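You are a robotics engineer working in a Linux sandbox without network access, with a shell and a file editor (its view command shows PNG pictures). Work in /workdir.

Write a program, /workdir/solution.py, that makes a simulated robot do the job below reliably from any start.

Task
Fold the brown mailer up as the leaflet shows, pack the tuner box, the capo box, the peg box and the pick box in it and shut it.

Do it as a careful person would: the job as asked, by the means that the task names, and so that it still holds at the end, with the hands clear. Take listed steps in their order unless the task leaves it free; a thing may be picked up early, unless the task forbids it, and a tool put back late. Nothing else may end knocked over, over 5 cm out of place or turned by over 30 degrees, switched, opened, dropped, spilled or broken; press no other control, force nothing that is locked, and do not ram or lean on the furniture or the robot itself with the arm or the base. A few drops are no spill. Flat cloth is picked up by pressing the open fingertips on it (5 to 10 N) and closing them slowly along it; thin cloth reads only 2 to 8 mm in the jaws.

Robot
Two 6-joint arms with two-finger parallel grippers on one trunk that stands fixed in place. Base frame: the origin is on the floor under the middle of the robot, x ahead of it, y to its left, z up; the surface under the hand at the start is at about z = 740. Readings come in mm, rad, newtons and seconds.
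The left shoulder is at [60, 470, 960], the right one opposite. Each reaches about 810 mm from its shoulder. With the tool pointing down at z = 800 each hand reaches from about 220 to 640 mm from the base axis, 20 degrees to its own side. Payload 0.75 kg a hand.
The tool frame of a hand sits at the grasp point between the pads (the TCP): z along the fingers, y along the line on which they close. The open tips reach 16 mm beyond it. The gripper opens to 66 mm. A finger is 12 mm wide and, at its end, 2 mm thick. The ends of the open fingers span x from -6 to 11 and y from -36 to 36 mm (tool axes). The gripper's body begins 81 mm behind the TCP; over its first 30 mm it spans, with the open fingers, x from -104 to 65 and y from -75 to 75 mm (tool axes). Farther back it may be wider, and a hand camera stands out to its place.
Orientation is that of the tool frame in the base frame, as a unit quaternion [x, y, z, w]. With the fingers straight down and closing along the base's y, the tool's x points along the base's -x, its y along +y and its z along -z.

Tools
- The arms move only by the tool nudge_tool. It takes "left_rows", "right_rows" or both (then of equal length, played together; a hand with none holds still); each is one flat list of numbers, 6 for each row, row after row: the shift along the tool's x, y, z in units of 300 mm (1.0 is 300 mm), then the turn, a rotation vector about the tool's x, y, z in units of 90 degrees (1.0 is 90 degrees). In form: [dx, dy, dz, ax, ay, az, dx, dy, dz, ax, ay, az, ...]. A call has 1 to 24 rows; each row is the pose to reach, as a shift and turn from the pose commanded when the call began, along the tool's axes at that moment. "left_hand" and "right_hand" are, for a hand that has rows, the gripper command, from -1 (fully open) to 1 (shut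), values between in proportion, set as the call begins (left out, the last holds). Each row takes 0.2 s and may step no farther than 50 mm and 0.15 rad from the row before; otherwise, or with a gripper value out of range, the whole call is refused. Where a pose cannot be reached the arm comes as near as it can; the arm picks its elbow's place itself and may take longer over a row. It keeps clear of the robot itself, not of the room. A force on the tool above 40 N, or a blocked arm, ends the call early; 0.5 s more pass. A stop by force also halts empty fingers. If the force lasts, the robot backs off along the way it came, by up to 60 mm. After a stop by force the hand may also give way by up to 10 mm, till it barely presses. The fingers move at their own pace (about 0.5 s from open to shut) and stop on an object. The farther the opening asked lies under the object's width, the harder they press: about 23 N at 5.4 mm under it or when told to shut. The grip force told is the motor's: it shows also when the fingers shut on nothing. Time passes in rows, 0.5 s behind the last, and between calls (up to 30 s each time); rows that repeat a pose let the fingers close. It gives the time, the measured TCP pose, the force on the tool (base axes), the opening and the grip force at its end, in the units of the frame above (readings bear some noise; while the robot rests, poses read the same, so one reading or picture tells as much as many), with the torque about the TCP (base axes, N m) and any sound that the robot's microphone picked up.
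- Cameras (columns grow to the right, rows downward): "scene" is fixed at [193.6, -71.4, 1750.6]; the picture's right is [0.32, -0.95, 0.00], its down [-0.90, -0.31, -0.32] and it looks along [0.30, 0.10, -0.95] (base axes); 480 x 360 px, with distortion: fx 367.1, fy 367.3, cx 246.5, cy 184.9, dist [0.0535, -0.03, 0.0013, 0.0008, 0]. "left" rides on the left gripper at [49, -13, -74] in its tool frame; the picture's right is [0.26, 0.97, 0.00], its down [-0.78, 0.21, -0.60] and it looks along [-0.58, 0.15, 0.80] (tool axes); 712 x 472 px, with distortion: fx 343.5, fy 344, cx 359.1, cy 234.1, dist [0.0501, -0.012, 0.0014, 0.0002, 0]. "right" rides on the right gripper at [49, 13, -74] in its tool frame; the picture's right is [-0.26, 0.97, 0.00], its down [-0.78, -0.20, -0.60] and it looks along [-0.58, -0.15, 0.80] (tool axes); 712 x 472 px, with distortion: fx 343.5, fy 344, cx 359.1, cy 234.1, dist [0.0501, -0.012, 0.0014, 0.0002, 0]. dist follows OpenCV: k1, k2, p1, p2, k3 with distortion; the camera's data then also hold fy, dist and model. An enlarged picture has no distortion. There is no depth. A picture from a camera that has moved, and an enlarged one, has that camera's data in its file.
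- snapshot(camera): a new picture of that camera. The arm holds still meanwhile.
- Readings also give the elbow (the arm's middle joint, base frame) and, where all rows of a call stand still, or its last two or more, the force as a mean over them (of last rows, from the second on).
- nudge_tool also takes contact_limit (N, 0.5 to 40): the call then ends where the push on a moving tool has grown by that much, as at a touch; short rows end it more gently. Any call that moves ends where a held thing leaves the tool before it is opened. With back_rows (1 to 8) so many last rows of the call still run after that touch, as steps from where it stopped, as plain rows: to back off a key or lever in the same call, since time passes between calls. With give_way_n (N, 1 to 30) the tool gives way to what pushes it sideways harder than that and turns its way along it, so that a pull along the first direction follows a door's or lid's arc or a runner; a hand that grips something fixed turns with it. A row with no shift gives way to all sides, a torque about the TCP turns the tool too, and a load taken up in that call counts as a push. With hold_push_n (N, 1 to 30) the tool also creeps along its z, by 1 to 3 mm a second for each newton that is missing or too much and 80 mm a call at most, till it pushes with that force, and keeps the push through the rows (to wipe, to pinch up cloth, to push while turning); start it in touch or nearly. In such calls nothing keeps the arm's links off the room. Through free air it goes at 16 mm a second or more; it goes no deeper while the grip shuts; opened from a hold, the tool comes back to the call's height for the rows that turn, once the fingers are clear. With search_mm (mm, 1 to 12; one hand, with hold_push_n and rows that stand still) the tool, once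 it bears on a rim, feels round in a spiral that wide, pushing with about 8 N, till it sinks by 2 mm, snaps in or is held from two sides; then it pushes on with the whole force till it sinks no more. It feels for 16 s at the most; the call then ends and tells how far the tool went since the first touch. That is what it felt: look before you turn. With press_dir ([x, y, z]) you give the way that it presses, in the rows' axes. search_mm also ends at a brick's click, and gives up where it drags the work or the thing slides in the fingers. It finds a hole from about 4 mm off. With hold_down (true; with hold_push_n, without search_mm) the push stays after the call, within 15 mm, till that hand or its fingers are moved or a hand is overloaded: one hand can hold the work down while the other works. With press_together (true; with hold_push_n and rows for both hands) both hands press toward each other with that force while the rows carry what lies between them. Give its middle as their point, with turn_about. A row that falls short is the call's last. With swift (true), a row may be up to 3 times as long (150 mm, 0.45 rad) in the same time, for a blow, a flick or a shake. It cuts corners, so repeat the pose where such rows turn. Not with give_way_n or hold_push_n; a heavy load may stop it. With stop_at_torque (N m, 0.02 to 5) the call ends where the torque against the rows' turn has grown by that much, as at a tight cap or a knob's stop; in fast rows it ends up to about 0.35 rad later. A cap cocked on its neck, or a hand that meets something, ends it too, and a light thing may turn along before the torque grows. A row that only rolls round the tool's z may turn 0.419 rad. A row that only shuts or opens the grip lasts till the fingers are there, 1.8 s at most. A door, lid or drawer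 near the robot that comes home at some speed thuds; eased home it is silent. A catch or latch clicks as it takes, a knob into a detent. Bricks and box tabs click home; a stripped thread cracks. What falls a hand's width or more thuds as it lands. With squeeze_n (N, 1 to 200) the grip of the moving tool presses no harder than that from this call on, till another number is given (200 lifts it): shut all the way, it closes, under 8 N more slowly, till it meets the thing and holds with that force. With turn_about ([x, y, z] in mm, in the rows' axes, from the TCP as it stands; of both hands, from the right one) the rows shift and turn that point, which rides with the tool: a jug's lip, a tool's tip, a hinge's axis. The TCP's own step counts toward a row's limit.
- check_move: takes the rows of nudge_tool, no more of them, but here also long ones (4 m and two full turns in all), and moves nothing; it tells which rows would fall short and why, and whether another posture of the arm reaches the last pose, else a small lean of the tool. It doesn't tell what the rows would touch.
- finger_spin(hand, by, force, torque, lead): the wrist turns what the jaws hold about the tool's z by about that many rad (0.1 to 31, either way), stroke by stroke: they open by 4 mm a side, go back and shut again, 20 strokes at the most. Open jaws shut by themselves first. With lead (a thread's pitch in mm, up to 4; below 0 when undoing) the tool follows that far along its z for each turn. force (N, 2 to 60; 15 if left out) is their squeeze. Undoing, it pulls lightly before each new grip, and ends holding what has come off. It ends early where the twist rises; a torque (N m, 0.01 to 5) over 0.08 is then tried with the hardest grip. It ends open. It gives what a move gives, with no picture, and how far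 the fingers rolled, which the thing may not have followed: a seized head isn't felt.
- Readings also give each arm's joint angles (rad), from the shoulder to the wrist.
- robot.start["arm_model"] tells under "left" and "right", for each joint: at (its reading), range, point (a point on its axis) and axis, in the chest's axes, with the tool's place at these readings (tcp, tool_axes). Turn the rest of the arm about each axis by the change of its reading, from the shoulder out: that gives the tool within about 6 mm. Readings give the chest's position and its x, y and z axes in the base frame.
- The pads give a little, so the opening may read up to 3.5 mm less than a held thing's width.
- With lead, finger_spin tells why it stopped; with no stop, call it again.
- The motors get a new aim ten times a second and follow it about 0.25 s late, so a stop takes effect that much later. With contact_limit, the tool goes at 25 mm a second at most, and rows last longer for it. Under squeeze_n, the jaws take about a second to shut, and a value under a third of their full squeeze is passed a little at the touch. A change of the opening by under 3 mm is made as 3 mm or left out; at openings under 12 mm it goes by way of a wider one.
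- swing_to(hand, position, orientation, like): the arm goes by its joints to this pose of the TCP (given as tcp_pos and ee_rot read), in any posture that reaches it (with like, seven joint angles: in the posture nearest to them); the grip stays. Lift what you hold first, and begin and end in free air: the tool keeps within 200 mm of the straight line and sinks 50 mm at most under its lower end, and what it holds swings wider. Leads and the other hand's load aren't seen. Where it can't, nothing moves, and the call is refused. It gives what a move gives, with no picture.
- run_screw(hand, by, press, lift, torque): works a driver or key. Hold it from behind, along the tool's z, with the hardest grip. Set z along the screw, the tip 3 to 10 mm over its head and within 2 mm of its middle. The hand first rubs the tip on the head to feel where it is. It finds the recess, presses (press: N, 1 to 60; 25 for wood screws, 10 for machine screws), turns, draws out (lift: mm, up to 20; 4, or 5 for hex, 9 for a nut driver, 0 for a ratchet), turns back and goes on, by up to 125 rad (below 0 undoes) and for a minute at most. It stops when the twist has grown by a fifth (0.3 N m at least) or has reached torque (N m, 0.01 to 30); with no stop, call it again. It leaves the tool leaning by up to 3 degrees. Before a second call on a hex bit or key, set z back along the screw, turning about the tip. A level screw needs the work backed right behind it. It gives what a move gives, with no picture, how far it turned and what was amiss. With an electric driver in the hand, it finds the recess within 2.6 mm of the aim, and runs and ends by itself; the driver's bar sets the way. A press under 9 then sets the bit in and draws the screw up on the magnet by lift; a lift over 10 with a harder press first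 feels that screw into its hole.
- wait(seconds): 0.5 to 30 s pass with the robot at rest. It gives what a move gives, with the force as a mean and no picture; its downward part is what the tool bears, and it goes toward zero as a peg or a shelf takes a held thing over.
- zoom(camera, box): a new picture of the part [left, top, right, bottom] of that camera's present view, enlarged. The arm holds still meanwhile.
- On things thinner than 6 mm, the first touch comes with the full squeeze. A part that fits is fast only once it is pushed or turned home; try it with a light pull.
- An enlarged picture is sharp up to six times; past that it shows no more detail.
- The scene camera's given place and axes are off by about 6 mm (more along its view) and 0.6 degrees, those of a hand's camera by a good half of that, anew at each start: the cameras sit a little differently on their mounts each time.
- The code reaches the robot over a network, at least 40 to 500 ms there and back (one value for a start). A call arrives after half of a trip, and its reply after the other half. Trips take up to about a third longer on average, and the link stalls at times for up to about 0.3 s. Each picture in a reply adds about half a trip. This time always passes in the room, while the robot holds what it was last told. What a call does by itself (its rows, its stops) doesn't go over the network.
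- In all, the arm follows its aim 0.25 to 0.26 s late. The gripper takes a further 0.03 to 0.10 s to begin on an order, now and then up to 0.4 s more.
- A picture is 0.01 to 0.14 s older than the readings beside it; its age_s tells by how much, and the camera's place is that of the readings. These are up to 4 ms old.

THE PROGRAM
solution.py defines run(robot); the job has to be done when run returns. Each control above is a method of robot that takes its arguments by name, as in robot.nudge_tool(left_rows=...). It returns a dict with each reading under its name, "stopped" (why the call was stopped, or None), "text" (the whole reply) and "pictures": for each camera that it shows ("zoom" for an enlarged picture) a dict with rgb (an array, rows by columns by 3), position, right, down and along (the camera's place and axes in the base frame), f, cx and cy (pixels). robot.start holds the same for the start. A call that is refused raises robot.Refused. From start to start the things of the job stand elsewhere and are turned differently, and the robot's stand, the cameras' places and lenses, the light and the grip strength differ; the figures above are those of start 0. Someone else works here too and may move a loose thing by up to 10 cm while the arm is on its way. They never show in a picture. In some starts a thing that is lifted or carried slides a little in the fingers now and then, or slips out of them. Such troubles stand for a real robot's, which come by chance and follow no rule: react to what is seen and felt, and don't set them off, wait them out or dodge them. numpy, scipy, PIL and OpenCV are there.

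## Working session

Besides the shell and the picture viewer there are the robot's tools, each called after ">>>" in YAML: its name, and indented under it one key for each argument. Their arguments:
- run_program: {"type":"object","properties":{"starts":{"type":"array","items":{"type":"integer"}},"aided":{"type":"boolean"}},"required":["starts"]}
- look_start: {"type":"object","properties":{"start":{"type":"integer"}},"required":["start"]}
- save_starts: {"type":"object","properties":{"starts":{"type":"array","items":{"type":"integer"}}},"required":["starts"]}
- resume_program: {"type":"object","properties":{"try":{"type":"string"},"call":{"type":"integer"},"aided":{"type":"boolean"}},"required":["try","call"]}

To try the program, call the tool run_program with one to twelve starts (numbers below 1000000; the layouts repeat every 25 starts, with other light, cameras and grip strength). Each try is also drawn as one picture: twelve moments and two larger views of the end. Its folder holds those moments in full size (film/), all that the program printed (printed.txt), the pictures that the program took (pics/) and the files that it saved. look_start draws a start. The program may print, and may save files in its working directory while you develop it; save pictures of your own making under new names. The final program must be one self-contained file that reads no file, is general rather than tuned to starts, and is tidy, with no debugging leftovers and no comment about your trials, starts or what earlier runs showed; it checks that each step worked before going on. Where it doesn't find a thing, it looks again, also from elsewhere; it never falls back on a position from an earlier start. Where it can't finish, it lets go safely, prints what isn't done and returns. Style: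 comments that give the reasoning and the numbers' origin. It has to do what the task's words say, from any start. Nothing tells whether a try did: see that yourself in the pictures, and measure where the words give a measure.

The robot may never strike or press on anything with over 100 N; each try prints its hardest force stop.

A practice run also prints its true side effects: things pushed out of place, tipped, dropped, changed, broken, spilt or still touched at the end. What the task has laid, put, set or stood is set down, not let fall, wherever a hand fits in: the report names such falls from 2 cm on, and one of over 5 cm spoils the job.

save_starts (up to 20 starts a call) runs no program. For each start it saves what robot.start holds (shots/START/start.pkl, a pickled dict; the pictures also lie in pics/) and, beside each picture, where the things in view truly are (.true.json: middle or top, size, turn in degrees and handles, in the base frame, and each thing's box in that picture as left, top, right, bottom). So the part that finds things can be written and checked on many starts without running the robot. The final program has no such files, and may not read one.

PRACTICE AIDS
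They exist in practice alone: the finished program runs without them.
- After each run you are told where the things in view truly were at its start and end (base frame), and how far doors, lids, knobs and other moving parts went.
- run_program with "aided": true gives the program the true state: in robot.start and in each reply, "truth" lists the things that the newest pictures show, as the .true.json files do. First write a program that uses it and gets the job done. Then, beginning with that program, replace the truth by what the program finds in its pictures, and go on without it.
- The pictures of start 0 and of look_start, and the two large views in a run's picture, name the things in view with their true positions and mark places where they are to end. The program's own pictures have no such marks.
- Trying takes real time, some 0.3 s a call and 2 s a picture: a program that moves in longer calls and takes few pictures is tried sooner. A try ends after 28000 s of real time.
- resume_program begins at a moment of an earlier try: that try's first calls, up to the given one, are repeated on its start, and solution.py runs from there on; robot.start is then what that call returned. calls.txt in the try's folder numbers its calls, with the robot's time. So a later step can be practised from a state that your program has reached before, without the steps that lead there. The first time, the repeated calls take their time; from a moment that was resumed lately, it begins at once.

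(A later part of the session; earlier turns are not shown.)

```bash
cd /workdir; cat solution.py; ls w w/src w/bak; wc -l w/src/*.py; cat w/go.sh w/au.sh w/lg.sh w/l2.sh
```

```text
import sys
sys.path.insert(0,'/workdir/w')
from col import *
def run(robot):
    auto(robot,'088_*','fill')
w:
__pycache__
a.png
au.sh
b.png
bak
base.py
build.py
cache
col.py
dev.py
dv.py
ed.py
fits.pkl
flat.py
go.sh
kin.py
l2.sh
lg.sh
m0.png
m1.png
m2.png
mo.py
model.py
mont.py
pv.py
rig.py
sh.py
src
t1.py
t2.py
t3.py
t4.py
t5.py
t6.py
tb.py
top.py

w/bak:
070
076
077
082
084
085
086

w/src:
__pycache__
a_geom.py
b_arm.py
c_model.py
d_see.py
e_look.py
f_fold.py
g_sides.py
h_boxes.py
i_lid.py
j_job.py
    78 w/src/a_geom.py
   332 w/src/b_arm.py
    99 w/src/c_model.py
   229 w/src/d_see.py
   235 w/src/e_look.py
   282 w/src/f_fold.py
   214 w/src/g_sides.py
   266 w/src/h_boxes.py
   191 w/src/i_lid.py
   197 w/src/j_job.py
  2123 total
#!/bin/bash
# go.sh [args of drive]
cat > /workdir/solution.py <<EOF
import sys
sys.path.insert(0,'/workdir/w')
from col import *
def run(robot):
    drive(robot${1:+,$1})
EOF
#!/bin/bash
cat > /workdir/solution.py <<EOF
import sys
sys.path.insert(0,'/workdir/w')
from col import *
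def run(robot):
    auto(robot,$1)
EOF
#!/bin/bash
# lg.sh run [grep pattern] [width]
grep -v '^\.\.\.' /workdir/runs/$1/printed.txt | sed -E 's/wing[LR]=-?[0-2] //g; s/  +/ /g; s/\[ /[/g; s/\. / /g; s/\.\]/]/g; s/ sq [0-9.]+//' | grep -E "${2:-.}" | grep -v '^ *$' | cut -c1-${3:-165}
#!/bin/bash
/workdir/w/lg.sh $1 "${2:-.}" 400 | sed -E 's/(bE|fE|in|out|top|frontear|backear|outer|inner)[LR]=[0-9]+ //g' | grep -v '^== ' | cut -c1-${3:-170}
```

```bash
cd /workdir/w; cat src/i_lid.py src/j_job.py
```

```text
from h_boxes import *
# --------------------------------------------------------------------------
# The lid. Nothing latches it: it is held by its flap and wings pressing on
# the walls. So they are creased no farther than needed, and stay springy.
# --------------------------------------------------------------------------


class Closer(Packer):

    def shift_tray(self, goal):
        """Slide the erected mailer between the fingertips of both hands, which works however the lid stands."""
        R, start, end = leaning(50, 0, -V), self.mailer, self.mailer.but(**goal)

        def poses(*steps):
            return {s: [mailer.tcp(s, (0, OUTER_V + 3 + gap, 24 + gap), R, TIP, -clamp * V) for mailer, gap, clamp in steps] for s in HAND}

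        self.swing(poses((start, 45, 0), (start, 0, 0), (end, 0, 0), (end, 45, 0)), jaws=dict.fromkeys(HAND, SHUT))
        self.move(poses((start, 8, 0), (start, 0, 0), (start, 0, 4)))
        self.note(LEFT, 'walls'); self.note(RIGHT, 'walls')
        self.mailer = end
        self.move(poses((end, 0, 4)), step=6)
        self.note(LEFT, 'shifted'); self.note(RIGHT, 'shifted')
        self.move(poses((end, 0, 0), (end, 8, 0), (end, 45, 0)))

    def crease_flap(self):
        """Take the flap between the jaws and turn it about its crease, which puts no force on the lid."""
        R = frame(-U * cos(52) - V * sin(52), -UP)

        def pose(flap, short=0, push=NO_PUSH):
            return self.mailer.but(flap=flap).riding(LEFT, 'flap', (FLAP_U + 12, 50), R, TIP + [0, 0, short], push)

        turn = [pose(a, 0, -4 * UP) for a in np.linspace(0, 100, 9)]
        self.swing({LEFT: [pose(0, 85), *turn]}, jaws={LEFT: 36})
        self.move({LEFT: [pose(0)]}, step=14)
        self.grip({LEFT: SHUT}, squeeze_n=200)
        self.note(LEFT, 'gripped')
        if not 1 < self.arm[LEFT].width < 6:
            raise Trouble('the fingers missed the flap')
        self.mailer['flap'] = 100
        self.move({LEFT: turn}, step=8)
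        self.note(LEFT, 'turned')
        self.mailer['flap'] = 48
        self.move({LEFT: [pose(a) for a in (82, 65, 48)]}, turn=0.1)
        self.grip({LEFT: 22})
        self.move({LEFT: [pose(48, 70)]}, step=16)

    def on_wing(self, side, wing, lid, down=0, short=0, toe=8, beyond=0):
        """The jaws astride a wing from above, toed in to keep the two hands apart.

        They push `down` N, and may be `short` mm drawn back or `beyond` mm out in the wing's plane."""
        toe, slant = toe * wing / 92, np.interp(wing, (0, 45), (8, 30))
        R = frame(-(U * cos(slant) + V * sin(slant)) * cos(toe) + UP * sin(toe), -UP)
        state = self.mailer.but(wingL=wing, wingR=wing, lid=lid)
        return state.riding(side, 'wing', (LID_U + 73 + 0.55 * beyond, WING_V + 34 + beyond), R, TIP + [0, 0, short], -down * UP)

    def tuck_wings(self):
        """Grip both wings, fold them, and lower the lid by them till they are between the side walls."""
        def both(*steps):
            return {side: [self.on_wing(side, *step) for step in steps] for side in HAND}

        def back_off(side, toe):
            """31 mm back frees the wing and is all that the deck behind the wrist allows; then sideways."""
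            out = [moved(self.on_wing(side, 88, 52, 0, 31, toe), self.mailer.axes() @ by) for toe, by in ((toe, 4 * UP), (0, [0, 70 * side, 28]))]
            self.move({side: out}, step=12)
            self.note(side, 'off')

        def pressing(lid, bear=0, up=0):
            """On the flap by its crease: it lies level, where the sloping lid would slide away with the mailer."""
            at, _ = self.on_panel('flap', (FLAP_U + 10, 12), lid=lid, flap=45)
            return self.at(LEFT, at + (3 + up) * UP, leaning(25, -5, U), push=-bear * UP)

        # At 52 degrees the wings' corners are just inside the walls; the push makes up for the creases' spring.
        rest, lid = min(self.mailer['wingL'], self.mailer['wingR']), self.mailer['lid']
        fold = [(wing, lid, 2) for wing in np.linspace(rest, 93, 7)]
        lower = [(93, a, np.interp(a, (0, 13, 26, 40), (3.5, 2.5, 1.7, 1.3))) for a in np.linspace(lid, 52, 6)]
        self.swing(both((rest, lid, 0, 0, 8, 45), (rest, lid), *fold, *lower), jaws=dict.fromkeys(HAND, 30))
        self.move(both((rest, lid)), step=14)
        self.grip(dict.fromkeys(HAND, SHUT), squeeze_n=200)
        self.note(LEFT, 'gripped'); self.note(RIGHT, 'gripped')
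        if not all(1 < arm.width < 6 for arm in self.arm.values()):
            raise Trouble('the fingers missed a wing')
        for steps in (fold, lower):
            self.mailer.update(wingL=93, wingR=93, lid=steps[-1][1])
            self.move(both(*steps), step=6, turn=0.06)
            self.note(LEFT, 'wings'); self.note(RIGHT, 'wings')
        # Let go from here, the lid would spring back so far that the wings jump out. So
        # the right hand keeps it down while the left one moves on top and presses it to 57.
        # It then rests near 46: the wings stay in, and the flap still clears the front wall.
        self.move({LEFT: [self.on_wing(LEFT, 89, 52, toe=12)], RIGHT: [self.on_wing(RIGHT, 91, 52, 2.5, toe=0)]}, turn=0.04, jaws={LEFT: 11})
        self.note(LEFT, 'opened')
        back_off(LEFT, 12)
        self.swing({LEFT: [pressing(52, up=40), pressing(57)]}, jaws={LEFT: SHUT})
        self.move({LEFT: [pressing(52, up=10), pressing(52, 1.5)]}, step=8)
        self.note(LEFT, 'on lid'); self.note(RIGHT, 'holds')
        self.move({RIGHT: [self.on_wing(RIGHT, 88, 52, toe=0)] * 3}, jaws={RIGHT: 11})
        back_off(RIGHT, 0)
        self.mailer.update(wingL=88, wingR=88, lid=57)
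        self.move({LEFT: [pressing(a, 2.5) for a in (55, 57)]}, step=5)
        self.note(LEFT, 'pressed')
        self.park(RIGHT)
        self.robot.wait(seconds=4)
        self.move({LEFT: [pressing(a) for a in (57, 48, 40)] + [pressing(40, up=35)]}, step=4)
        self.mailer.update(lid=46, back=91)
        self.note(LEFT, 'off')

    def on_panel(self, panel, flat, **folds):
        """A point on the outside of a panel, and the way to push there, in the mailer's axes."""
        folds = dict(self.mailer, x=0, y=0, yaw=0, **folds)
        at = spot(panel, np.array([*flat, -CARD / 2]), **folds)
        return at, spot(panel, np.array([*flat, 1 - CARD / 2]), **folds) - at

    def tuck_flap(self):
        """The right fingertips, planted behind the mailer, keep it from sliding. Of the left
        ones, one folds the flap in and the other presses the lid down behind it."""
        width, v = 38, -54
        front, rear = (finger(width + 2, which) - [6.5, 0, 0] for which in (1, -1))

        def axes(tilt):
            return frame((U * sin(tilt) - UP * cos(tilt)) * cos(out) - V * sin(out), -U * cos(tilt) - UP * sin(tilt))

        def straddle(lid, flap, tilt, back=0, down=0, up=0):
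            at, _ = self.on_panel('flap', (FLAP_U + 34, v), lid=lid, flap=flap)
            return self.at(LEFT, at + up * UP, axes(tilt), front, back * U - down * UP)

        def pressing(lid, tilt, bear, up=0):
            at, inward = self.on_panel('lid', (LID_U + 68, v), lid=lid)
            return self.at(LEFT, at + up * UP, axes(tilt), finger(47, -1) - [6.5, 0, 0], bear * inward)

        def planted(lean):
            return [self.at(RIGHT, (WALL_U + 9 + back, 64 + aside, z), leaning(45, lean, 0.25 * U - V), push=-f * UP)
                    for back, aside, z, f in ((14, 45, 55, 0), (6, 6, 12, 0), (1, 0, 3, 0), (0, 0, 3, 11))]

        plant = self.first_in_reach(RIGHT, map(planted, (-24, -21, -18, -14)))
        # At 117 degrees the flap's edge comes down just behind the front wall.
        lid, flap = np.clip(self.mailer['lid'] - 2, 38, 52), self.mailer['flap']
        for out in (24, 28, 32, 20):            # the hand's lean to its side, as its reach allows
            fold = [straddle(lid, flap, 28)] + [straddle(max(lid, least), max(flap, folded), *rest) for least, folded, *rest in (
                (42, 62, 28, 0.8, 1.3), (44, 80, 28, 2, 1.8), (46, 100, 20, 2.5, 2), (46, 117, 12, 2.2, 2.5))]
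            # Friction makes the two tips a firm grip on the corner, so the hand has to turn with the lid.
            entry = [straddle(a, 117, a - 35, 0.5, 3) for a in (54, 61, 68)]
            way = [straddle(lid, flap, 28, up=60), *fold, *entry]
            if self.arm[LEFT].posture_for(way) is not None:
                break
        self.swing({RIGHT: plant, LEFT: way}, jaws={RIGHT: SHUT, LEFT: width})
        self.move({RIGHT: plant[1:], LEFT: [straddle(lid, flap, 28, up=12)]})
        self.note(RIGHT, 'planted')
        for steps, state in ((fold, (48, 117)), (entry, (69, 117))):
            self.mailer.update(lid=state[0], flap=state[1])
            self.move({LEFT: steps}, step=5)
            self.note(LEFT, 'flap', front); self.note(RIGHT, 'stop')
        # The flap's edge is inside: the front fingertip lets go of it, and the rear one goes on pressing.
        self.mailer.update(lid=72, flap=100)
        self.move({LEFT: [pressing(70, 22, 4), pressing(72, 4, 4)]}, step=4, jaws={LEFT: 45})
        self.note(LEFT, 'in', rear)
        self.mailer.update(lid=90, flap=89)
        self.move({LEFT: [pressing(a, 0, 6) for a in (78, 86)]}, step=4)
        self.note(LEFT, 'down', rear)
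        self.move({LEFT: [pressing(86, 0, 0, up) for up in (0, 10, 60)], RIGHT: [moved(plant[-1], 0), plant[1], plant[0]]}, step=8)
        self.note(LEFT, 'off')

    def lift_lid(self):
        """Raise a lid that is too far down for its flap to go in, with a fingertip under the flap's end."""
        def under(lid, v, z, up=0):
            at, _ = self.on_panel('flap', (FLAP_U + 32, v), lid=lid, flap=42)
            return self.at(LEFT, at + z * UP, leaning(67, 14, U), push=up * UP)

        # The wings drag on the walls, so the right fingertips hold the mailer down by its side wall.
        hold = [self.at(RIGHT, (-25, OUTER_V - 3, z), leaning(30, 9, -V), push=-f * UP) for z, f in ((130, 0), (70, 0), (59, 8))]
        lid = self.mailer['lid']
        way_in, lift = [under(lid, 130, 10), under(lid, 110, -28), under(lid, 65, -28)], [under(a, 65, -17, 1) for a in np.linspace(lid, 44, 4)]
        way_out = [under(44, 68, -27), under(44, 120, -15)]
        self.swing({RIGHT: hold, LEFT: way_in + lift + way_out}, jaws=dict.fromkeys(HAND, SHUT))
        self.move({RIGHT: hold[1:], LEFT: way_in[1:]}, step=8)
        self.note(LEFT, 'under'); self.note(RIGHT, 'holds')
        self.mailer.update(lid=46, flap=42)
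        self.move({LEFT: lift}, step=5)
        self.note(LEFT, 'lifted')
        self.move({LEFT: way_out, RIGHT: [hold[1], hold[0]]})
        self.note(LEFT, 'off')

    def press_lid(self):
        """Press a lid that stands ajar home, near its front edge."""
        R, (at, _) = leaning(25, 0, -V), self.on_panel('lid', (FLAP_U - 16, 0), lid=90)
        way = [self.at(LEFT, at + z * UP, R, push=-f * UP) for z, f in ((70, 0), (14, 0), (4, 3), (0, 10))]
        self.swing({LEFT: way}, jaws={LEFT: SHUT})
        self.move({LEFT: way[1:]}, step=8)
        self.note(LEFT, 'pressed')
        self.robot.wait(seconds=4)
        self.mailer.update(lid=90, flap=89)
        self.move({LEFT: [moved(way[-1], 0), way[1], way[0]]}, step=8)
        self.note(LEFT, 'off')
from i_lid import *
# --------------------------------------------------------------------------
# The job. Every step begins from the state last seen and does what is left
# of its work, so after a mishap it can simply be run `again`.
# --------------------------------------------------------------------------
# Places at which all joints stay within their ranges and the wrists clear the deck.
FOR_SIDES = dict(x=398.0, y=0.0, yaw=0.0)
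FOR_LID = dict(x=456.0, y=-18.0, yaw=-4.5)


class Job(Closer):

    def is_at(self, goal, x=5, y=10, yaw=3):
        return all(abs(self.mailer[k] - goal[k]) < most for k, most in zip(POSE, (x, y, yaw)))

    def bring_to(self, goal, *tolerance, **spread):
        """Slide the mailer, its side panels still flat, to where the hands can do the next folds."""
        for _ in range(5):
            if self.is_at(goal, *tolerance):
                return
            # The dragging fingertips trail their aim by about 3 mm and 1.5 degrees.
            self.slide({k: goal[k] + np.clip(goal[k] - self.mailer[k], -lag, lag) for k, lag in zip(POSE, (3, 3, 1.5))})
            self.park()
            self.track(x=10, y=10, yaw=5, **spread)
        raise Trouble('the mailer could not be slid into reach')

    def get_ready(self, again):
        self.park()
        self.calibrate()

    def make_room(self, again):
        self.clear_table()

    def make_end_walls(self, again):
        if again:
            self.track(*(dict(tipped=0, front=front, back=back) for front in (0, 22, 45, 65, 85) for back in (0, 20, 50, 85)),
                       profile=True, front=8, back=8)
        else:
            self.mailer = self.look_for_blank()[0]
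        if self.mailer['back'] < 70:
            self.bring_to(FOR_FRONT)
            self.fold_front()
            self.fold_back()
            self.park()
            # From above, an upright front wall is edge on and its angle can't be fitted.
            self.mailer['front'] = 85
            self.track(dict(back=45), dict(front=45), profile=True, x=15, y=15, yaw=8, back=8)
        if min(self.mailer['front'], self.mailer['back']) < 70:
            raise Trouble('the front and back wall do not stand')

    def make_ears(self, again):
        if again:
            self.track(back=8)
        for side in (RIGHT, LEFT):
            ears = [wall + 'ear' + TAG[side] for wall in ('front', 'back')]
            if min(self.mailer[ear] for ear in ears) < 45:
                self.bring_to(FOR_SIDES, 12, 15, 4, back=4)
                before = Mailer(self.mailer)
                self.pin(-side)
                self.fold_ears(side)
                self.park(side)
                self.unpin(-side)
                self.park(-side)
                # The ears are edge on to the camera; but a sweep can't miss them if the mailer kept its place.
                self.track(back=8)
                if not self.is_at(before, 9, 12, 6):
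                    self.mailer.update(dict.fromkeys(ears, 0))
                    raise Trouble('the mailer moved while its ears were folded')

    def make_side(self, side, again):
        tag = TAG[side]
        stages = [side_folds(*folds, tag) for folds in ((0, 0), (0, 12), (35, 15), (45, 60), (55, 110))]
        if again:
            self.track(*stages, **{'outer' + tag: 8})
        self.pin(-side)
        if self.mailer['outer' + tag] < 22:
            self.crease_inner_wall(side)
            if side == LEFT:                    # the first side; once made, it keeps the end walls upright
                self.stand_walls(side)
            self.raise_side(side)
        self.roll_side(side)
        self.park(side)
        self.mailer.update({'back': 89, 'front': 89, 'frontear' + tag: 90, 'backear' + tag: 90})
        self.track(*stages, x=12, y=12, yaw=5)
        if self.mailer['outer' + tag] < 85:
            raise Trouble('the %s side wall came open' % HAND[side])

    def make_left(self, again):
        self.make_side(LEFT, again)

    def make_right(self, again):
        self.make_side(RIGHT, again)

    def fill(self, again):
        if again:
            self.track()
        self.pack()

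    def place_for_lid(self, x=6):
        for _ in range(4):
            if self.is_at(FOR_LID, x, 8, 3):
                return
            self.shift_tray(FOR_LID)
            self.park()
            self.track()
        raise Trouble('the mailer could not be slid into reach')

    def make_flap(self, again):
        self.track(dict(flap=0), dict(flap=48))
        self.place_for_lid()
        if self.mailer['flap'] < 30:
            self.crease_flap()
            self.park(LEFT)
            self.track(dict(flap=0), lid=3)
        if self.mailer['flap'] < 30:
            raise Trouble('the flap is not creased')

    def look_at_lid(self):
        """Tell apart what may have become of the lid: wings flat or sprung out; wings in and the flap not; all in."""
        states = [(0, 0, 48), *((50, lid, flap) for lid in (5, 17, 29) for flap in (45, 73)),
                  (88, 46, 45), (88, 46, 70), (88, 62, 45), (88, 77, 42), (88, 79, 97), (88, 90, 89)]
        self.track(*(dict(wingL=wing, wingR=wing, lid=lid, flap=flap) for wing, lid, flap in states), profile=True, x=8, lid=6)
        self.mailer['lid'] = min(self.mailer['lid'], 90)      # once it is flush, the fit has no hold on it

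    def shut(self, again):
        def do(action):
            action()
            self.park()
            self.look_at_lid()

        if again:
            self.look_at_lid()
        if self.mailer['wingL'] < 80:
            self.place_for_lid()
            do(self.tuck_wings)
        if self.mailer['wingL'] < 80:
            raise Trouble('the wings did not stay in')
        if self.mailer['flap'] < 80 and self.mailer['lid'] > 54:
            do(self.lift_lid)
        if self.mailer['flap'] < 80:
            self.place_for_lid(x=12)
            do(self.tuck_flap)
        if self.mailer['flap'] > 80 and self.mailer['lid'] < 86:
            do(self.press_lid)
        if self.mailer['flap'] < 80 or self.mailer['lid'] < 84:
            raise Trouble('the lid is not shut')

    def clear_hands(self):
        """Stop pushing, let go of what is held, draw back along the fingers, and park."""
        for side, arm in self.arm.items():
            now = Pose(*arm.pose())
            holds = arm.squeeze > 4 and arm.width > 1
            self.move({side: [now] * 3}, jaws={side: min(arm.width + 14, OPEN)} if holds else None)
            for back, up in ((75, 40), (50, 50), (30, 60), (30, 20), (0, 60), (0, 0)):
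                way = [now, withdrawn(now, back), moved(withdrawn(now, back), up * UP)]
                wrist = withdrawn(way[1], 200).p
                if (wrist[0] > DECK_X + 8 or wrist[2] > DECK_Z + 55) and arm.can_follow(arm.wanted, way):
                    self.move({side: way}, step=12)
                    break
        for side in HAND:
            self.park(side)

    def attempt(self, step, tries=4):
        """Run a step till it works. Returns whether it did; the hands are left clear if not."""
        # A fit to a useless picture fails in its arithmetic, and is worth another look like any mishap.
        mishaps = Trouble, self.robot.Refused, ValueError
        for count in range(tries):
            try:
                step(count > 0)
                return True
            except mishaps as mishap:
                print('Trouble:', mishap)
            for _ in range(3):
                try:
                    self.clear_hands()
                    break
                except mishaps as mishap:
                    print('Trouble while clearing the hands:', mishap)
        return False

    def steps(self):
        """The steps in the leaflet's order."""
        return ((self.get_ready, 'finding the flat mailer'), (self.make_room, 'making room round it'),
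                (self.make_end_walls, 'the front and back wall'), (self.make_ears, 'the four ears'),
                (self.make_left, 'the left side wall'), (self.make_right, 'the right side wall'),
                (self.fill, 'packing the four boxes'), (self.make_flap, 'creasing the tuck flap'),
                (self.shut, 'shutting the lid'))


def run(robot):
    job = Job(robot)
    steps = job.steps()
    for number, (step, _) in enumerate(steps):
        if not job.attempt(step):
            print('Not done:', ', '.join(what for _, what in steps[number:]))
            return
    print('The mailer is folded, packed and shut.')
```

```bash
cd /workdir/w; cat dv.py col.py | head -220; ls /workdir/runs | tail -8
```

```text
"""development harness"""
import sys,os,pickle,time
sys.path.insert(0,'/workdir/w/src')
import glob,importlib
_last=sorted(os.path.basename(f)[:-3] for f in glob.glob('/workdir/w/src/?_*.py'))[-1]
globals().update({k:v for k,v in vars(importlib.import_module(_last)).items() if not k.startswith('__')})
np.set_printoptions(precision=1,suppress=True,linewidth=200)
STEPS=['get_ready','make_room','make_end_walls','make_ears','make_left','make_right','fill','make_flap','shut']
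del run
SH={'front wall':'front','back wall':'back','lid':'lid','tuck flap':'flap','lid flap':'flap'}
for s,t in (('left','L'),('right','R')):
    SH.update({s+' outer wall':'outer'+t,s+' wall top':'top'+t,s+' inner wall':'inner'+t,s+' front ear':'frontear'+t,s+' back ear':'backear'+t,s+' lid wing':'wing'+t})
def angles(T): return {SH.get(t['name'][13:],t['name'][13:]):t['now'] for t in T or [] if 'now' in t}
def true_pose(T):
    m=[t for t in T or [] if t['name']=='brown mailer']
    if not m: return None
    m=m[0]; yaw=(m['yaw']+180)%180-90
    return dict(x=m['centre'][0],y=m['centre'][1],yaw=yaw,z=m['centre'][2],tilt=m['tilt'])
ONLY=[]
def short(k): return k.replace('backear','bE').replace('frontear','fE').replace('inner','in').replace('outer','out')
def tell(T):
    p=true_pose(T)
    return ' '.join(f'{short(k)}={v:.0f}' for k,v in sorted(angles(T).items()) if abs(v)>0.9 and (not set(ONLY)-{'cmd'} or k in ONLY))+(f" @{p['x']:.0f},{p['y']:.0f},{p['yaw']:.0f}"+(f" z{p['z']:.0f} tilt{p['tilt']}" if p['tilt'] or p['z']>742 else '') if p else '')
class Spy:
    """wraps the robot: counts calls, keeps the last truth"""
    def __init__(s,r,n=0): s.r=r; s.start=r.start; s.Refused=r.Refused; s.n=n; s.truth=r.start.get('truth'); s.t=r.start.get('t',0); s.known={}; s.log=[]
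    def __getattr__(s,k):
        if k.startswith('__'): raise AttributeError(k)
        f=getattr(s.r,k)
        def call(**kw):
            r=f(**kw); s.n+=1; s.t=r.get('t',s.t)
            if r.get('truth'): s.truth=r['truth']; s.known.update(angles(s.truth))
            if r.get('stopped'): print('  !! call',s.n,'STOP',r['stopped'])
            odd=[l for l in r["text"].split("\n") if not l.startswith(("stops so far","stopped in",'t:','left_','right_','chest','scene','zoom','left:','right:','left joints','right joints'))]
            if odd and k not in('snapshot','zoom'): print('  !! call',s.n,' | '.join(odd)[:200])
            return r
        return call
def show(g,side,m,tag='',tip=(2.5,0,16.)):
    a=g.arm[side]; p,R=a.pose(); P,S,_=a.aim(); tip=np.array(tip)*[1,side,1]; A=m.axes()
    print(f"{g.robot.n:3d} {tag} {a.name[0]} tip",m.local(p+R@tip),'lag',A.T@(P+S@tip-p-R@tip),'F',np.round(A.T@a.force),'w',a.width,'sq',getattr(a,'squeeze',0),tell(g.robot.truth))
def full(g,tag=''): g.overview(); print(f'{g.robot.n:3d} {tag} TRUE',tell(g.robot.truth))
def mark(g,name,**extra):
    """remember the program state so that a later try can resume here"""
    r=g.robot; g.robot=None
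    pickle.dump((g,r.n,r.known,extra),open(f'mark_{name}.pkl','wb')); g.robot=r; print(f'== mark {name} call {r.n}')
def resumed(robot,run,name):
    g,n,known,extra=pickle.load(open(f'/workdir/runs/{run}/mark_{name}.pkl','rb')); g.robot=Spy(robot,n); g.robot.known=known
    for a in g.arm.values(): a.__dict__.setdefault('push',NO_PUSH)
    return g,extra
def drawn(sight,m,scale=1,wire=False):
    im=cv2.resize(sight.camera['rgb'],None,fx=scale,fy=scale,interpolation=cv2.INTER_CUBIC)[:,:,::-1].copy()
    b=Border(m,sight.camera); px,f,v=b.match(sight,3); good=f&(np.linalg.norm(px-b.pixels,axis=1)<1.5)
    for p,g_,v_ in zip(b.pixels,good,v):
        if abs(p).max()<5000: cv2.circle(im,tuple(int(x) for x in ((p+.5)*scale-.5)*8),8,(0,255,0) if g_ else (0,0,255) if v_ else (255,128,0),-1,cv2.LINE_AA,3)
    return im
def sheet(ims,cols,name='/workdir/w/a.png'):
    H=max(i.shape[0] for i in ims);W=max(i.shape[1] for i in ims); o=[]
    for i in ims: z=np.zeros((H,W,3),np.uint8); z[:i.shape[0],:i.shape[1]]=i; o.append(z)
    while len(o)%cols: o.append(np.zeros((H,W,3),np.uint8))
    cv2.imwrite(name,np.vstack([np.hstack(o[r:r+cols]) for r in range(0,len(o),cols)]))
def arr(c): return dict(c,**{k:np.array(c[k],float) for k in('position','right','down','along')})
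def st(m): return ' '.join(f'{k}={v:.1f}' if k in POSE else f'{k}={v:.0f}' for k,v in m.items() if k in POSE or abs(v)>1)
def seen(g,tag='',**spread):
    s=g.track(**spread); print(f'{g.robot.n:3d} {tag} SEEN',st(g.mailer),'agree %d %.2f'%agreement([s],g.mailer),'| TRUE',tell(g.robot.truth)); return s
def keep(g,name,s=None,m=None):
    s=s or g.mailer_view(); pickle.dump((s.camera,m or g.mailer,g.robot.truth),open(f'pic_{name}.pkl','wb')); return s
def verbose(): Folder.note=lambda g,side,tag='',tip=TIP: show(g,side,g.mailer,tag,tip)
verbose()

SHOTS=[]
def tipshot(g,side,tip=TIP,half=60,cam=None,tag=''):
    a=g.arm[side]; p,R=a.pose(); c=g.arm[cam or side]
    camera=c.camera(g.robot.r.start['pictures'].get(c.name) or g.hand_view(c.side).camera)
    x,y=project(camera,p+R@(tip*[1,side,1]))
    im=g.robot.zoom(camera=c.name,box=[int(x-half),int(y-half*.66),int(x+half),int(y+half*.66)])['pictures']['zoom']['rgb']
    im=cv2.resize((255*(im/255.)**.7).astype(np.uint8)[:,:,::-1],(480,318),interpolation=cv2.INTER_AREA)
    cv2.putText(im,f'{g.robot.n} {tag}',(3,14),0,0.5,(0,0,255),1); SHOTS.append(im); sheet(SHOTS,3)

def watch(g,side,eye,target,roll=0):
    """put a hand's camera at eye (mailer axes), looking at target"""
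    a=g.arm[side]; E=g.mailer.point(eye); T=g.mailer.point(target); al=unit(T-E); r=unit(np.cross(al,UP)); view=np.column_stack([r,np.cross(al,r),al])@rot_z(roll)
    R=view@a.mount[1].T; return Pose(E-R@a.mount[0],R)
def peek(g,side,at,half=60,tag=''):
    c=g.arm[side]; S=g.robot.r.start['pictures']
    if c.name not in S: S[c.name]=g.hand_view(side).camera
    x,y=project(c.camera(S[c.name]),g.mailer.point(at))
    im=g.robot.zoom(camera=c.name,box=[int(x-half),int(y-half*.66),int(x+half),int(y+half*.66)])['pictures']['zoom']['rgb']
    im=cv2.resize((255*(im/255.)**.7).astype(np.uint8)[:,:,::-1],(480,318),interpolation=cv2.INTER_AREA)
    cv2.putText(im,f'{g.robot.n} {tag}',(3,14),0,0.5,(0,0,255),1); SHOTS.append(im); sheet(SHOTS,3)
TOP=[c for c in list(globals().values()) if isinstance(c,type) and issubclass(c,Folder)][-1]
_resumed=resumed
def resumed(robot,run,name):
    g,e=_resumed(robot,run,name); g.__class__=TOP; g.__dict__.setdefault('heard',[]); g.__dict__.setdefault('parking',dict(PARKED)); return g,e

LOG=[]
def logging():
    send=Arms.send; take=Arms.take
    def t(self,reply): self._reply=reply; return take(self,reply)
    def f(self,paths,**o):
        r=send(self,paths,**o); R=self.__dict__.pop('_reply')
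        if not r[1]:
            for s in paths:
                a=self.arm[s]; LOG.append((s,a.command,a.q,a.wanted,a.push,a.force,1000*np.array(R[a.name+'_ft_torque'])))
            pickle.dump(LOG,open('log.pkl','wb'))
        return r
    Arms.send=f; Arms.take=t
_mark=mark
def mark(g,name,**e): g.__dict__.pop('_reply',None); _mark(g,name,**e)
def rejoin(robot,run,name,n,**state):
    """program state of a mark, arms as they now are"""
    g,_=resumed(robot,run,name); g.robot.n=n; g.mailer.update(state)
    for a in g.arm.values(): a.read(robot.start); a.wanted=a.q; a.push=NO_PUSH; a.command=a.q+lead(a.side,a.q)
    for a in g.arm.values(): g.synchronise(a)
    return g
def boxes(g):
    g.overview(); p=true_pose(g.robot.truth); m=Mailer(p) if p else g.mailer
    print('   boxes',' | '.join(f"{t['name'][:3]} {np.array(t['centre'])} uvz{m.local(np.array(t['centre']))} yaw{(t['yaw']+180)%180-90:.0f} tilt{t['tilt']}" for t in g.robot.truth or [] if t['name'].endswith(' box')),tell(g.robot.truth))

_track=Eyes.track; _mv=Eyes.mailer_view; _sv=Eyes.side_view; LAST=[None]
def _m(g,*a): LAST[:]=[_mv(g,*(a or [g.mailer]))]; return LAST[0]
def _s(g): LAST.append(_sv(g)); return LAST[-1]
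Eyes.mailer_view=_m; Eyes.side_view=_s
def _t(g,*o,**k):
    n=g.robot.n; before=g.mailer; _track(g,*o,**k)
    print(f'{g.robot.n:3d} TRACK/{g.robot.n-n}',st(g.mailer),'agree',' '.join('%.2f/%d'%(agreement([s],g.mailer)[1],mismatch(s,g.mailer)) for s in LAST),'| TRUE',tell(g.robot.truth))
    pickle.dump(([s.camera for s in LAST],before,g.mailer,g.robot.truth,dict(g.robot.known),o,k),open(f'pic_{g.robot.n:03d}.pkl','wb'))
Folder.track=_t
def refind(g):
    m=g.mailer; s=g.overview(); t=time.time(); f=find_mailer(s,m.but(x=m['x']+70,y=m['y']-60,yaw=m['yaw']+25),range(-48,49,4))
    print('   refind off by',np.array([f[k]-m[k] for k in POSE]),'%.1fs'%(time.time()-t))
TEST=dict(refind=False)
def drive(robot,run=None,after=None,until=None,**state):
    """run the job's steps, from the mark left by step `after` of an earlier try"""
    import traceback
    g=resumed(robot,run,after)[0] if run else TOP(Spy(robot)); log=[]
    if state: g.mailer.update(state)
    after={'pack':'fill','clear_table':'make_room','place_for_sides':'make_end_walls'}.get(after,after)
    def wrapped(name):
        def step(again):
            try: getattr(g,name)(again)
            except (Trouble,g.robot.Refused) as e:
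                log.append(f'[{name}@{g.robot.n}: {str(e)[:50]}]'); print('XX',g.robot.n,[f'{f.name}:{f.lineno}' for f in traceback.extract_tb(e.__traceback__)[1:]]); raise
        return step
    try:
        for name in STEPS[STEPS.index(after)+1 if after else 0:]:
            t=g.robot.t
            if not g.attempt(wrapped(name)): log.append('GAVE UP '+name); break
            if TEST['refind']: refind(g)
            mark(g,name); log.append(f'{name}@{g.robot.n}')
            print('##',name,'%.0fs'%(g.robot.t-t),tell(g.robot.truth))
            if name==until: break
    except Exception as e:
        traceback.print_exc(file=sys.stdout); log.append(f'CRASH {name}: {e}')
    print('\n'*3+' '*1500); print(' '.join(log)); print(' '.join(f'{short(k)}={v:.0f}' for k,v in sorted(g.robot.known.items())))
    return g

def which(robot,pattern):
    """the run and mark whose arms and camera match the resumed moment"""
    best=[]
    for f in glob.glob(f'/workdir/runs/{pattern}/mark_*.pkl'):
        g=pickle.load(open(f,'rb'))[0]
        d=sum(np.abs(np.delete(np.array(robot.start[a.name+'_joint angles']),2)-a.q).sum() for a in g.arm.values())
        best.append((d+abs(g.__dict__.get('t_mark',robot.start['t'])-robot.start['t'])*1e-3,f))
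    return sorted(best)
def auto(robot,pattern,after,until=None,**state):
    c=[f for d,f in which(robot,pattern) if f.endswith(f'mark_{after}.pkl')]
    run=c[0].split('/')[-2]; print('resuming',run,after); return drive(robot,run,after,until,**state)

def retry(robot,step,*cases):
    """cases: (run, mark, call, state); the one whose call has the resumed time is taken, and the step is run again"""
    import traceback
    def when(run,n): return float(open(f'/workdir/runs/{run}/calls.txt').read().split('\n')[n-1].split()[1])
    run,name,n,state=min(cases,key=lambda c:abs(when(c[0],c[2])-robot.start['t'])); print('retry',run,n)
    g=rejoin(robot,run,name,n,**state); g.__dict__.setdefault('boxes',{})
    def f(again):
        try: getattr(g,step)(True)
        except (Trouble,g.robot.Refused) as e:
            print('XX',g.robot.n,[f'{f.name}:{f.lineno}' for f in traceback.extract_tb(e.__traceback__)[1:]]); raise
    ok=g.attempt(f); mark(g,step); print('\n'*3+' '*1500); print(ok,' '.join(f'{short(k)}={v:.0f}' for k,v in sorted(g.robot.known.items())))
    return g
"""dev only: clearances between hands, card, table and deck"""
from dv import *
from scipy.spatial import ConvexHull
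import itertools
def box(x,y,z): return np.array(list(itertools.product(x,y,z)),float)
def hand_parts(w,side=1):
    P={}
    for s,n in ((1,'f+'),(-1,'f-')):
        pts=[]
        for back,yi,yo,x0,x1 in ((0,0,2.5,-4,9),(55,4.8,28,-22,27),(72,6.3,32,-28,32),(90,8,34,-28,32)):
            pts+=[(x,s*(w/2+y),16-back) for x in (x0,x1) for y in (yi,yo)]
        P[n]=np.array(pts)
    P['bar']=box((-24,24),(-77,77),(-106,-76))
    P['cam']=box((20,66),(-13*side-16,-13*side+16),(-100,-66))
    P['dummy']=np.vstack([box((-104,-55),(-24,24),(-150,-95)),box((-25,),(-24,24),(-160,-120))])
    P['motor']=box((-32,32),(-38,38),(-225,-106))
    return P
def dense(v,step=5):
    h=ConvexHull(v); out=[]
    for a,b,c in v[h.simplices]:
        n=int(max(np.linalg.norm(a-b),np.linalg.norm(a-c),np.linalg.norm(b-c))/step)+1
        i,j=np.mgrid[:n+1,:n+1].reshape(2,-1); k=i+j<=n
        out.append(a+np.outer(i[k]/n,b-a)+np.outer(j[k]/n,c-a))
    return np.unique(np.round(np.vstack(out),1),axis=0)
_c={}
def parts(w,side):
    key=(round(w),side)
    if key not in _c: _c[key]={n:(v,np.unique(np.round(ConvexHull(v).equations,5),axis=0),dense(v,7)) for n,v in hand_parts(key[0],side).items()}
    return _c[key]
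def panel_points():
    out={}
    for n,(_,_,_,o) in PANELS.items():
        o=np.array(o,np.float32); lo,hi=o.min(0),o.max(0)
        G=[p for p in np.mgrid[lo[0]:hi[0]:4.,lo[1]:hi[1]:4.].reshape(2,-1).T if cv2.pointPolygonTest(o,tuple(map(float,p)),False)>0]
        for a,b in zip(o,np.roll(o,-1,0)): G+=list(np.linspace(a,b,int(np.linalg.norm(a-b)/2)+2))
        G=np.array(G); out[n]=np.c_[G,np.zeros(len(G))]
    return out
PP=panel_points()
def sdf(eq,pts): return (pts@eq[:,:3].T+eq[:,3]).max(1)
def clear(m,poses,widths,g=None,limit=12,tipfree=0):
084_start6
085_start0
086_start7
087_start26
087_start28
088_start28
088_start30
088_start33
```

>>> resume_program:
  try: "088_start28"
  call: 408
  aided: true

```text
start 28: the program ran to its end; ended at 1395 s after 84 calls; force stops 0; side effects: none; picture: runs/089_start28/film.png
truly, at the start (base frame, mm): brown mailer middle [337.0, -20.0, 741.0], turned -103.0 degrees; tuner box middle [488.0, 322.0, 750.0], turned -114.0 degrees; brown mailer inside top [341.0, -21.0, 743.0], turned -103.0 degrees; capo box middle [504.0, 158.0, 749.0], turned -70.0 degrees; peg box middle [606.0, -334.0, 750.0], turned -95.0 degrees; pick box middle [427.0, -270.0, 749.0], turned -104.0 degrees; brown mailer left outer wall middle [364.0, 99.0, 741.0], turned to -0.0 degrees (shut 90.0, open 0.0); brown mailer left wall top middle [371.0, 130.0, 741.0], turned to 0.0 degrees (shut 90.0, open 0.0); brown mailer left front ear middle [282.0, 110.0, 741.0], turned to -0.0 degrees (shut 90.0, open 0.0); brown mailer left inner wall middle [378.0, 161.0, 741.0], turned to 0.0 degrees (shut 90.0, open 0.0); brown mailer right back ear middle [393.0, -150.0, 741.0], turned to 0.0 degrees (shut 90.0,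 open 0.0); brown mailer right inner wall middle [297.0, -201.0, 741.0], turned to 0.0 degrees (shut 90.0, open 0.0); brown mailer right wall top middle [304.0, -170.0, 741.0], turned to 0.0 degrees (shut 90.0, open 0.0); brown mailer right lid wing middle [478.0, -157.0, 741.0], turned to 0.0 degrees (shut 90.0, open 0.0); brown mailer right outer wall middle [311.0, -139.0, 741.0], turned to -0.0 degrees (shut 90.0, open 0.0); brown mailer left back ear middle [443.0, 73.0, 741.0], turned to 0.0 degrees (shut 90.0, open 0.0)
truly, at the end (base frame, mm): brown mailer right wall top middle [439.0, -109.0, 798.0], turned to 93.2 degrees (shut 90.0, open 0.0); brown mailer right front ear middle [407.0, -107.0, 769.0], turned to 89.5 degrees (shut 90.0, open 0.0); brown mailer right outer wall middle [439.0, -113.0, 770.0], turned to 89.5 degrees (shut 90.0, open 0.0); brown mailer right inner wall middle [439.0, -106.0, 770.0], turned to 86.1 degrees (shut 90.0, open 0.0); brown mailer right lid wing middle [440.0, -102.0, 775.0], turned to 88.9 degrees (shut 90.0, open 0.0); brown mailer left wall top middle [454.0, 70.0, 798.0], turned to 92.6 degrees (shut 90.0, open 0.0); brown mailer left front ear middle [422.0, 73.0, 769.0], turned to 89.5 degrees (shut 90.0, open 0.0); brown mailer left outer wall middle [454.0, 74.0, 770.0], turned to 89.5 degrees (shut 90.0, open 0.0); brown mailer left inner wall middle [453.0, 67.0, 770.0], turned to 86.6 degrees (shut 90.0, open 0.0); brown mailer left lid wing middle [454.0, 63.0, 775.0], turned to 88.9 degrees (shut 90.0, open 0.0)
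truly, parts that move: brown mailer left outer wall turns from 90 (shut) to 0 (open) degrees: -0 at the start, -0.2 to 90.4 on the way, 89.5 at the end; brown mailer left wall top turns from 90 (shut) to 0 (open) degrees: 0 at the start, -0.9 to 95 on the way, 92.6 at the end; brown mailer left front ear turns from 90 (shut) to 0 (open) degrees: -0 at the start, -34.9 to 150.3 on the way, 89.5 at the end; brown mailer left inner wall turns from 90 (shut) to 0 (open) degrees: 0 at the start, -0.1 to 107.6 on the way, 86.6 at the end; brown mailer right back ear turns from 90 (shut) to 0 (open) degrees: 0 at the start, -23.7 to 144.7 on the way, 89.5 at the end; brown mailer right inner wall turns from 90 (shut) to 0 (open) degrees: 0 at the start, 0 to 108.1 on the way, 86.1 at the end; brown mailer right wall top turns from 90 (shut) to 0 (open) degrees: 0 at the start, -1.2 to 98.3 on the way, 93.2 at the end; brown mailer right lid wing turns from 90 (shut) to 0 (open) degrees: 0 at the start, -3.9 to 90.8 on the way, 88.9 at the end
nR=86 lid=76 outR=90 topR=93 wingL=88 wingR=88 @447,-20,-5
485 down l tip [-20.4 -51.6  55.8] lag [ 3.6 -2.4  7.6] F [-1.  2.  7.] w 45.6 sq 0.0 back=91 bER=90 flap=88 front=89 inR=86 lid=92 outR=90 topR=93 wingL=89 wingR=89 @446,-19,-5
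486 off l tip [-36.7 -61.1 123. ] lag [-0.1  1.2  2.9] F [ 6. -6. -0.] w 46.2 sq 0.0 back=91 bER=90 flap=88 front=89 inR=86 lid=92 outR=90 topL=93 topR=93 wingR=89 @446,-19,-5
492 TRACK/4 x=447.7 yaw=-4.5 y=-16.5 front=89 back=91 frontearR=90 backearR=90 frontearL=90 backearL=90 outerL=90 topL=90 innerL=90 outerR=90 topR=90 innerR=90 flap=89 lid=106 wingL=88 wingR=88 agree 0.55/0 0.77/21061 | TRUE bER=90 fEL=90 fER=90 inL=87 inR=86 outL=90 outR=90 topL=93 topR=93 wingR=89 @446,-19,-5
== mark shut call 492
## shut 146s bER=90 fEL=90 fER=90 inL=87 inR=86 outL=90 outR=90 topL=93 topR=93 wingR=89 @446,-19,-5



                                                                                                                                                                                                                                                                                                                                                                                                                                                                                                                                                                                                                                                                                                                                                                                                                                                                                                                                                                                                                                                                                                                                                                                                                                                                                                                                                                                                                                                                                                                                                            
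make_flap@447 shut@492
back=91 bEL=90 bER=90 flap=88 front=89 fEL=90 fER=90 inL=87 inR=86 lid=92 outL=90 outR=90 topL=93 topR=93 wingL=89 wingR=89
```

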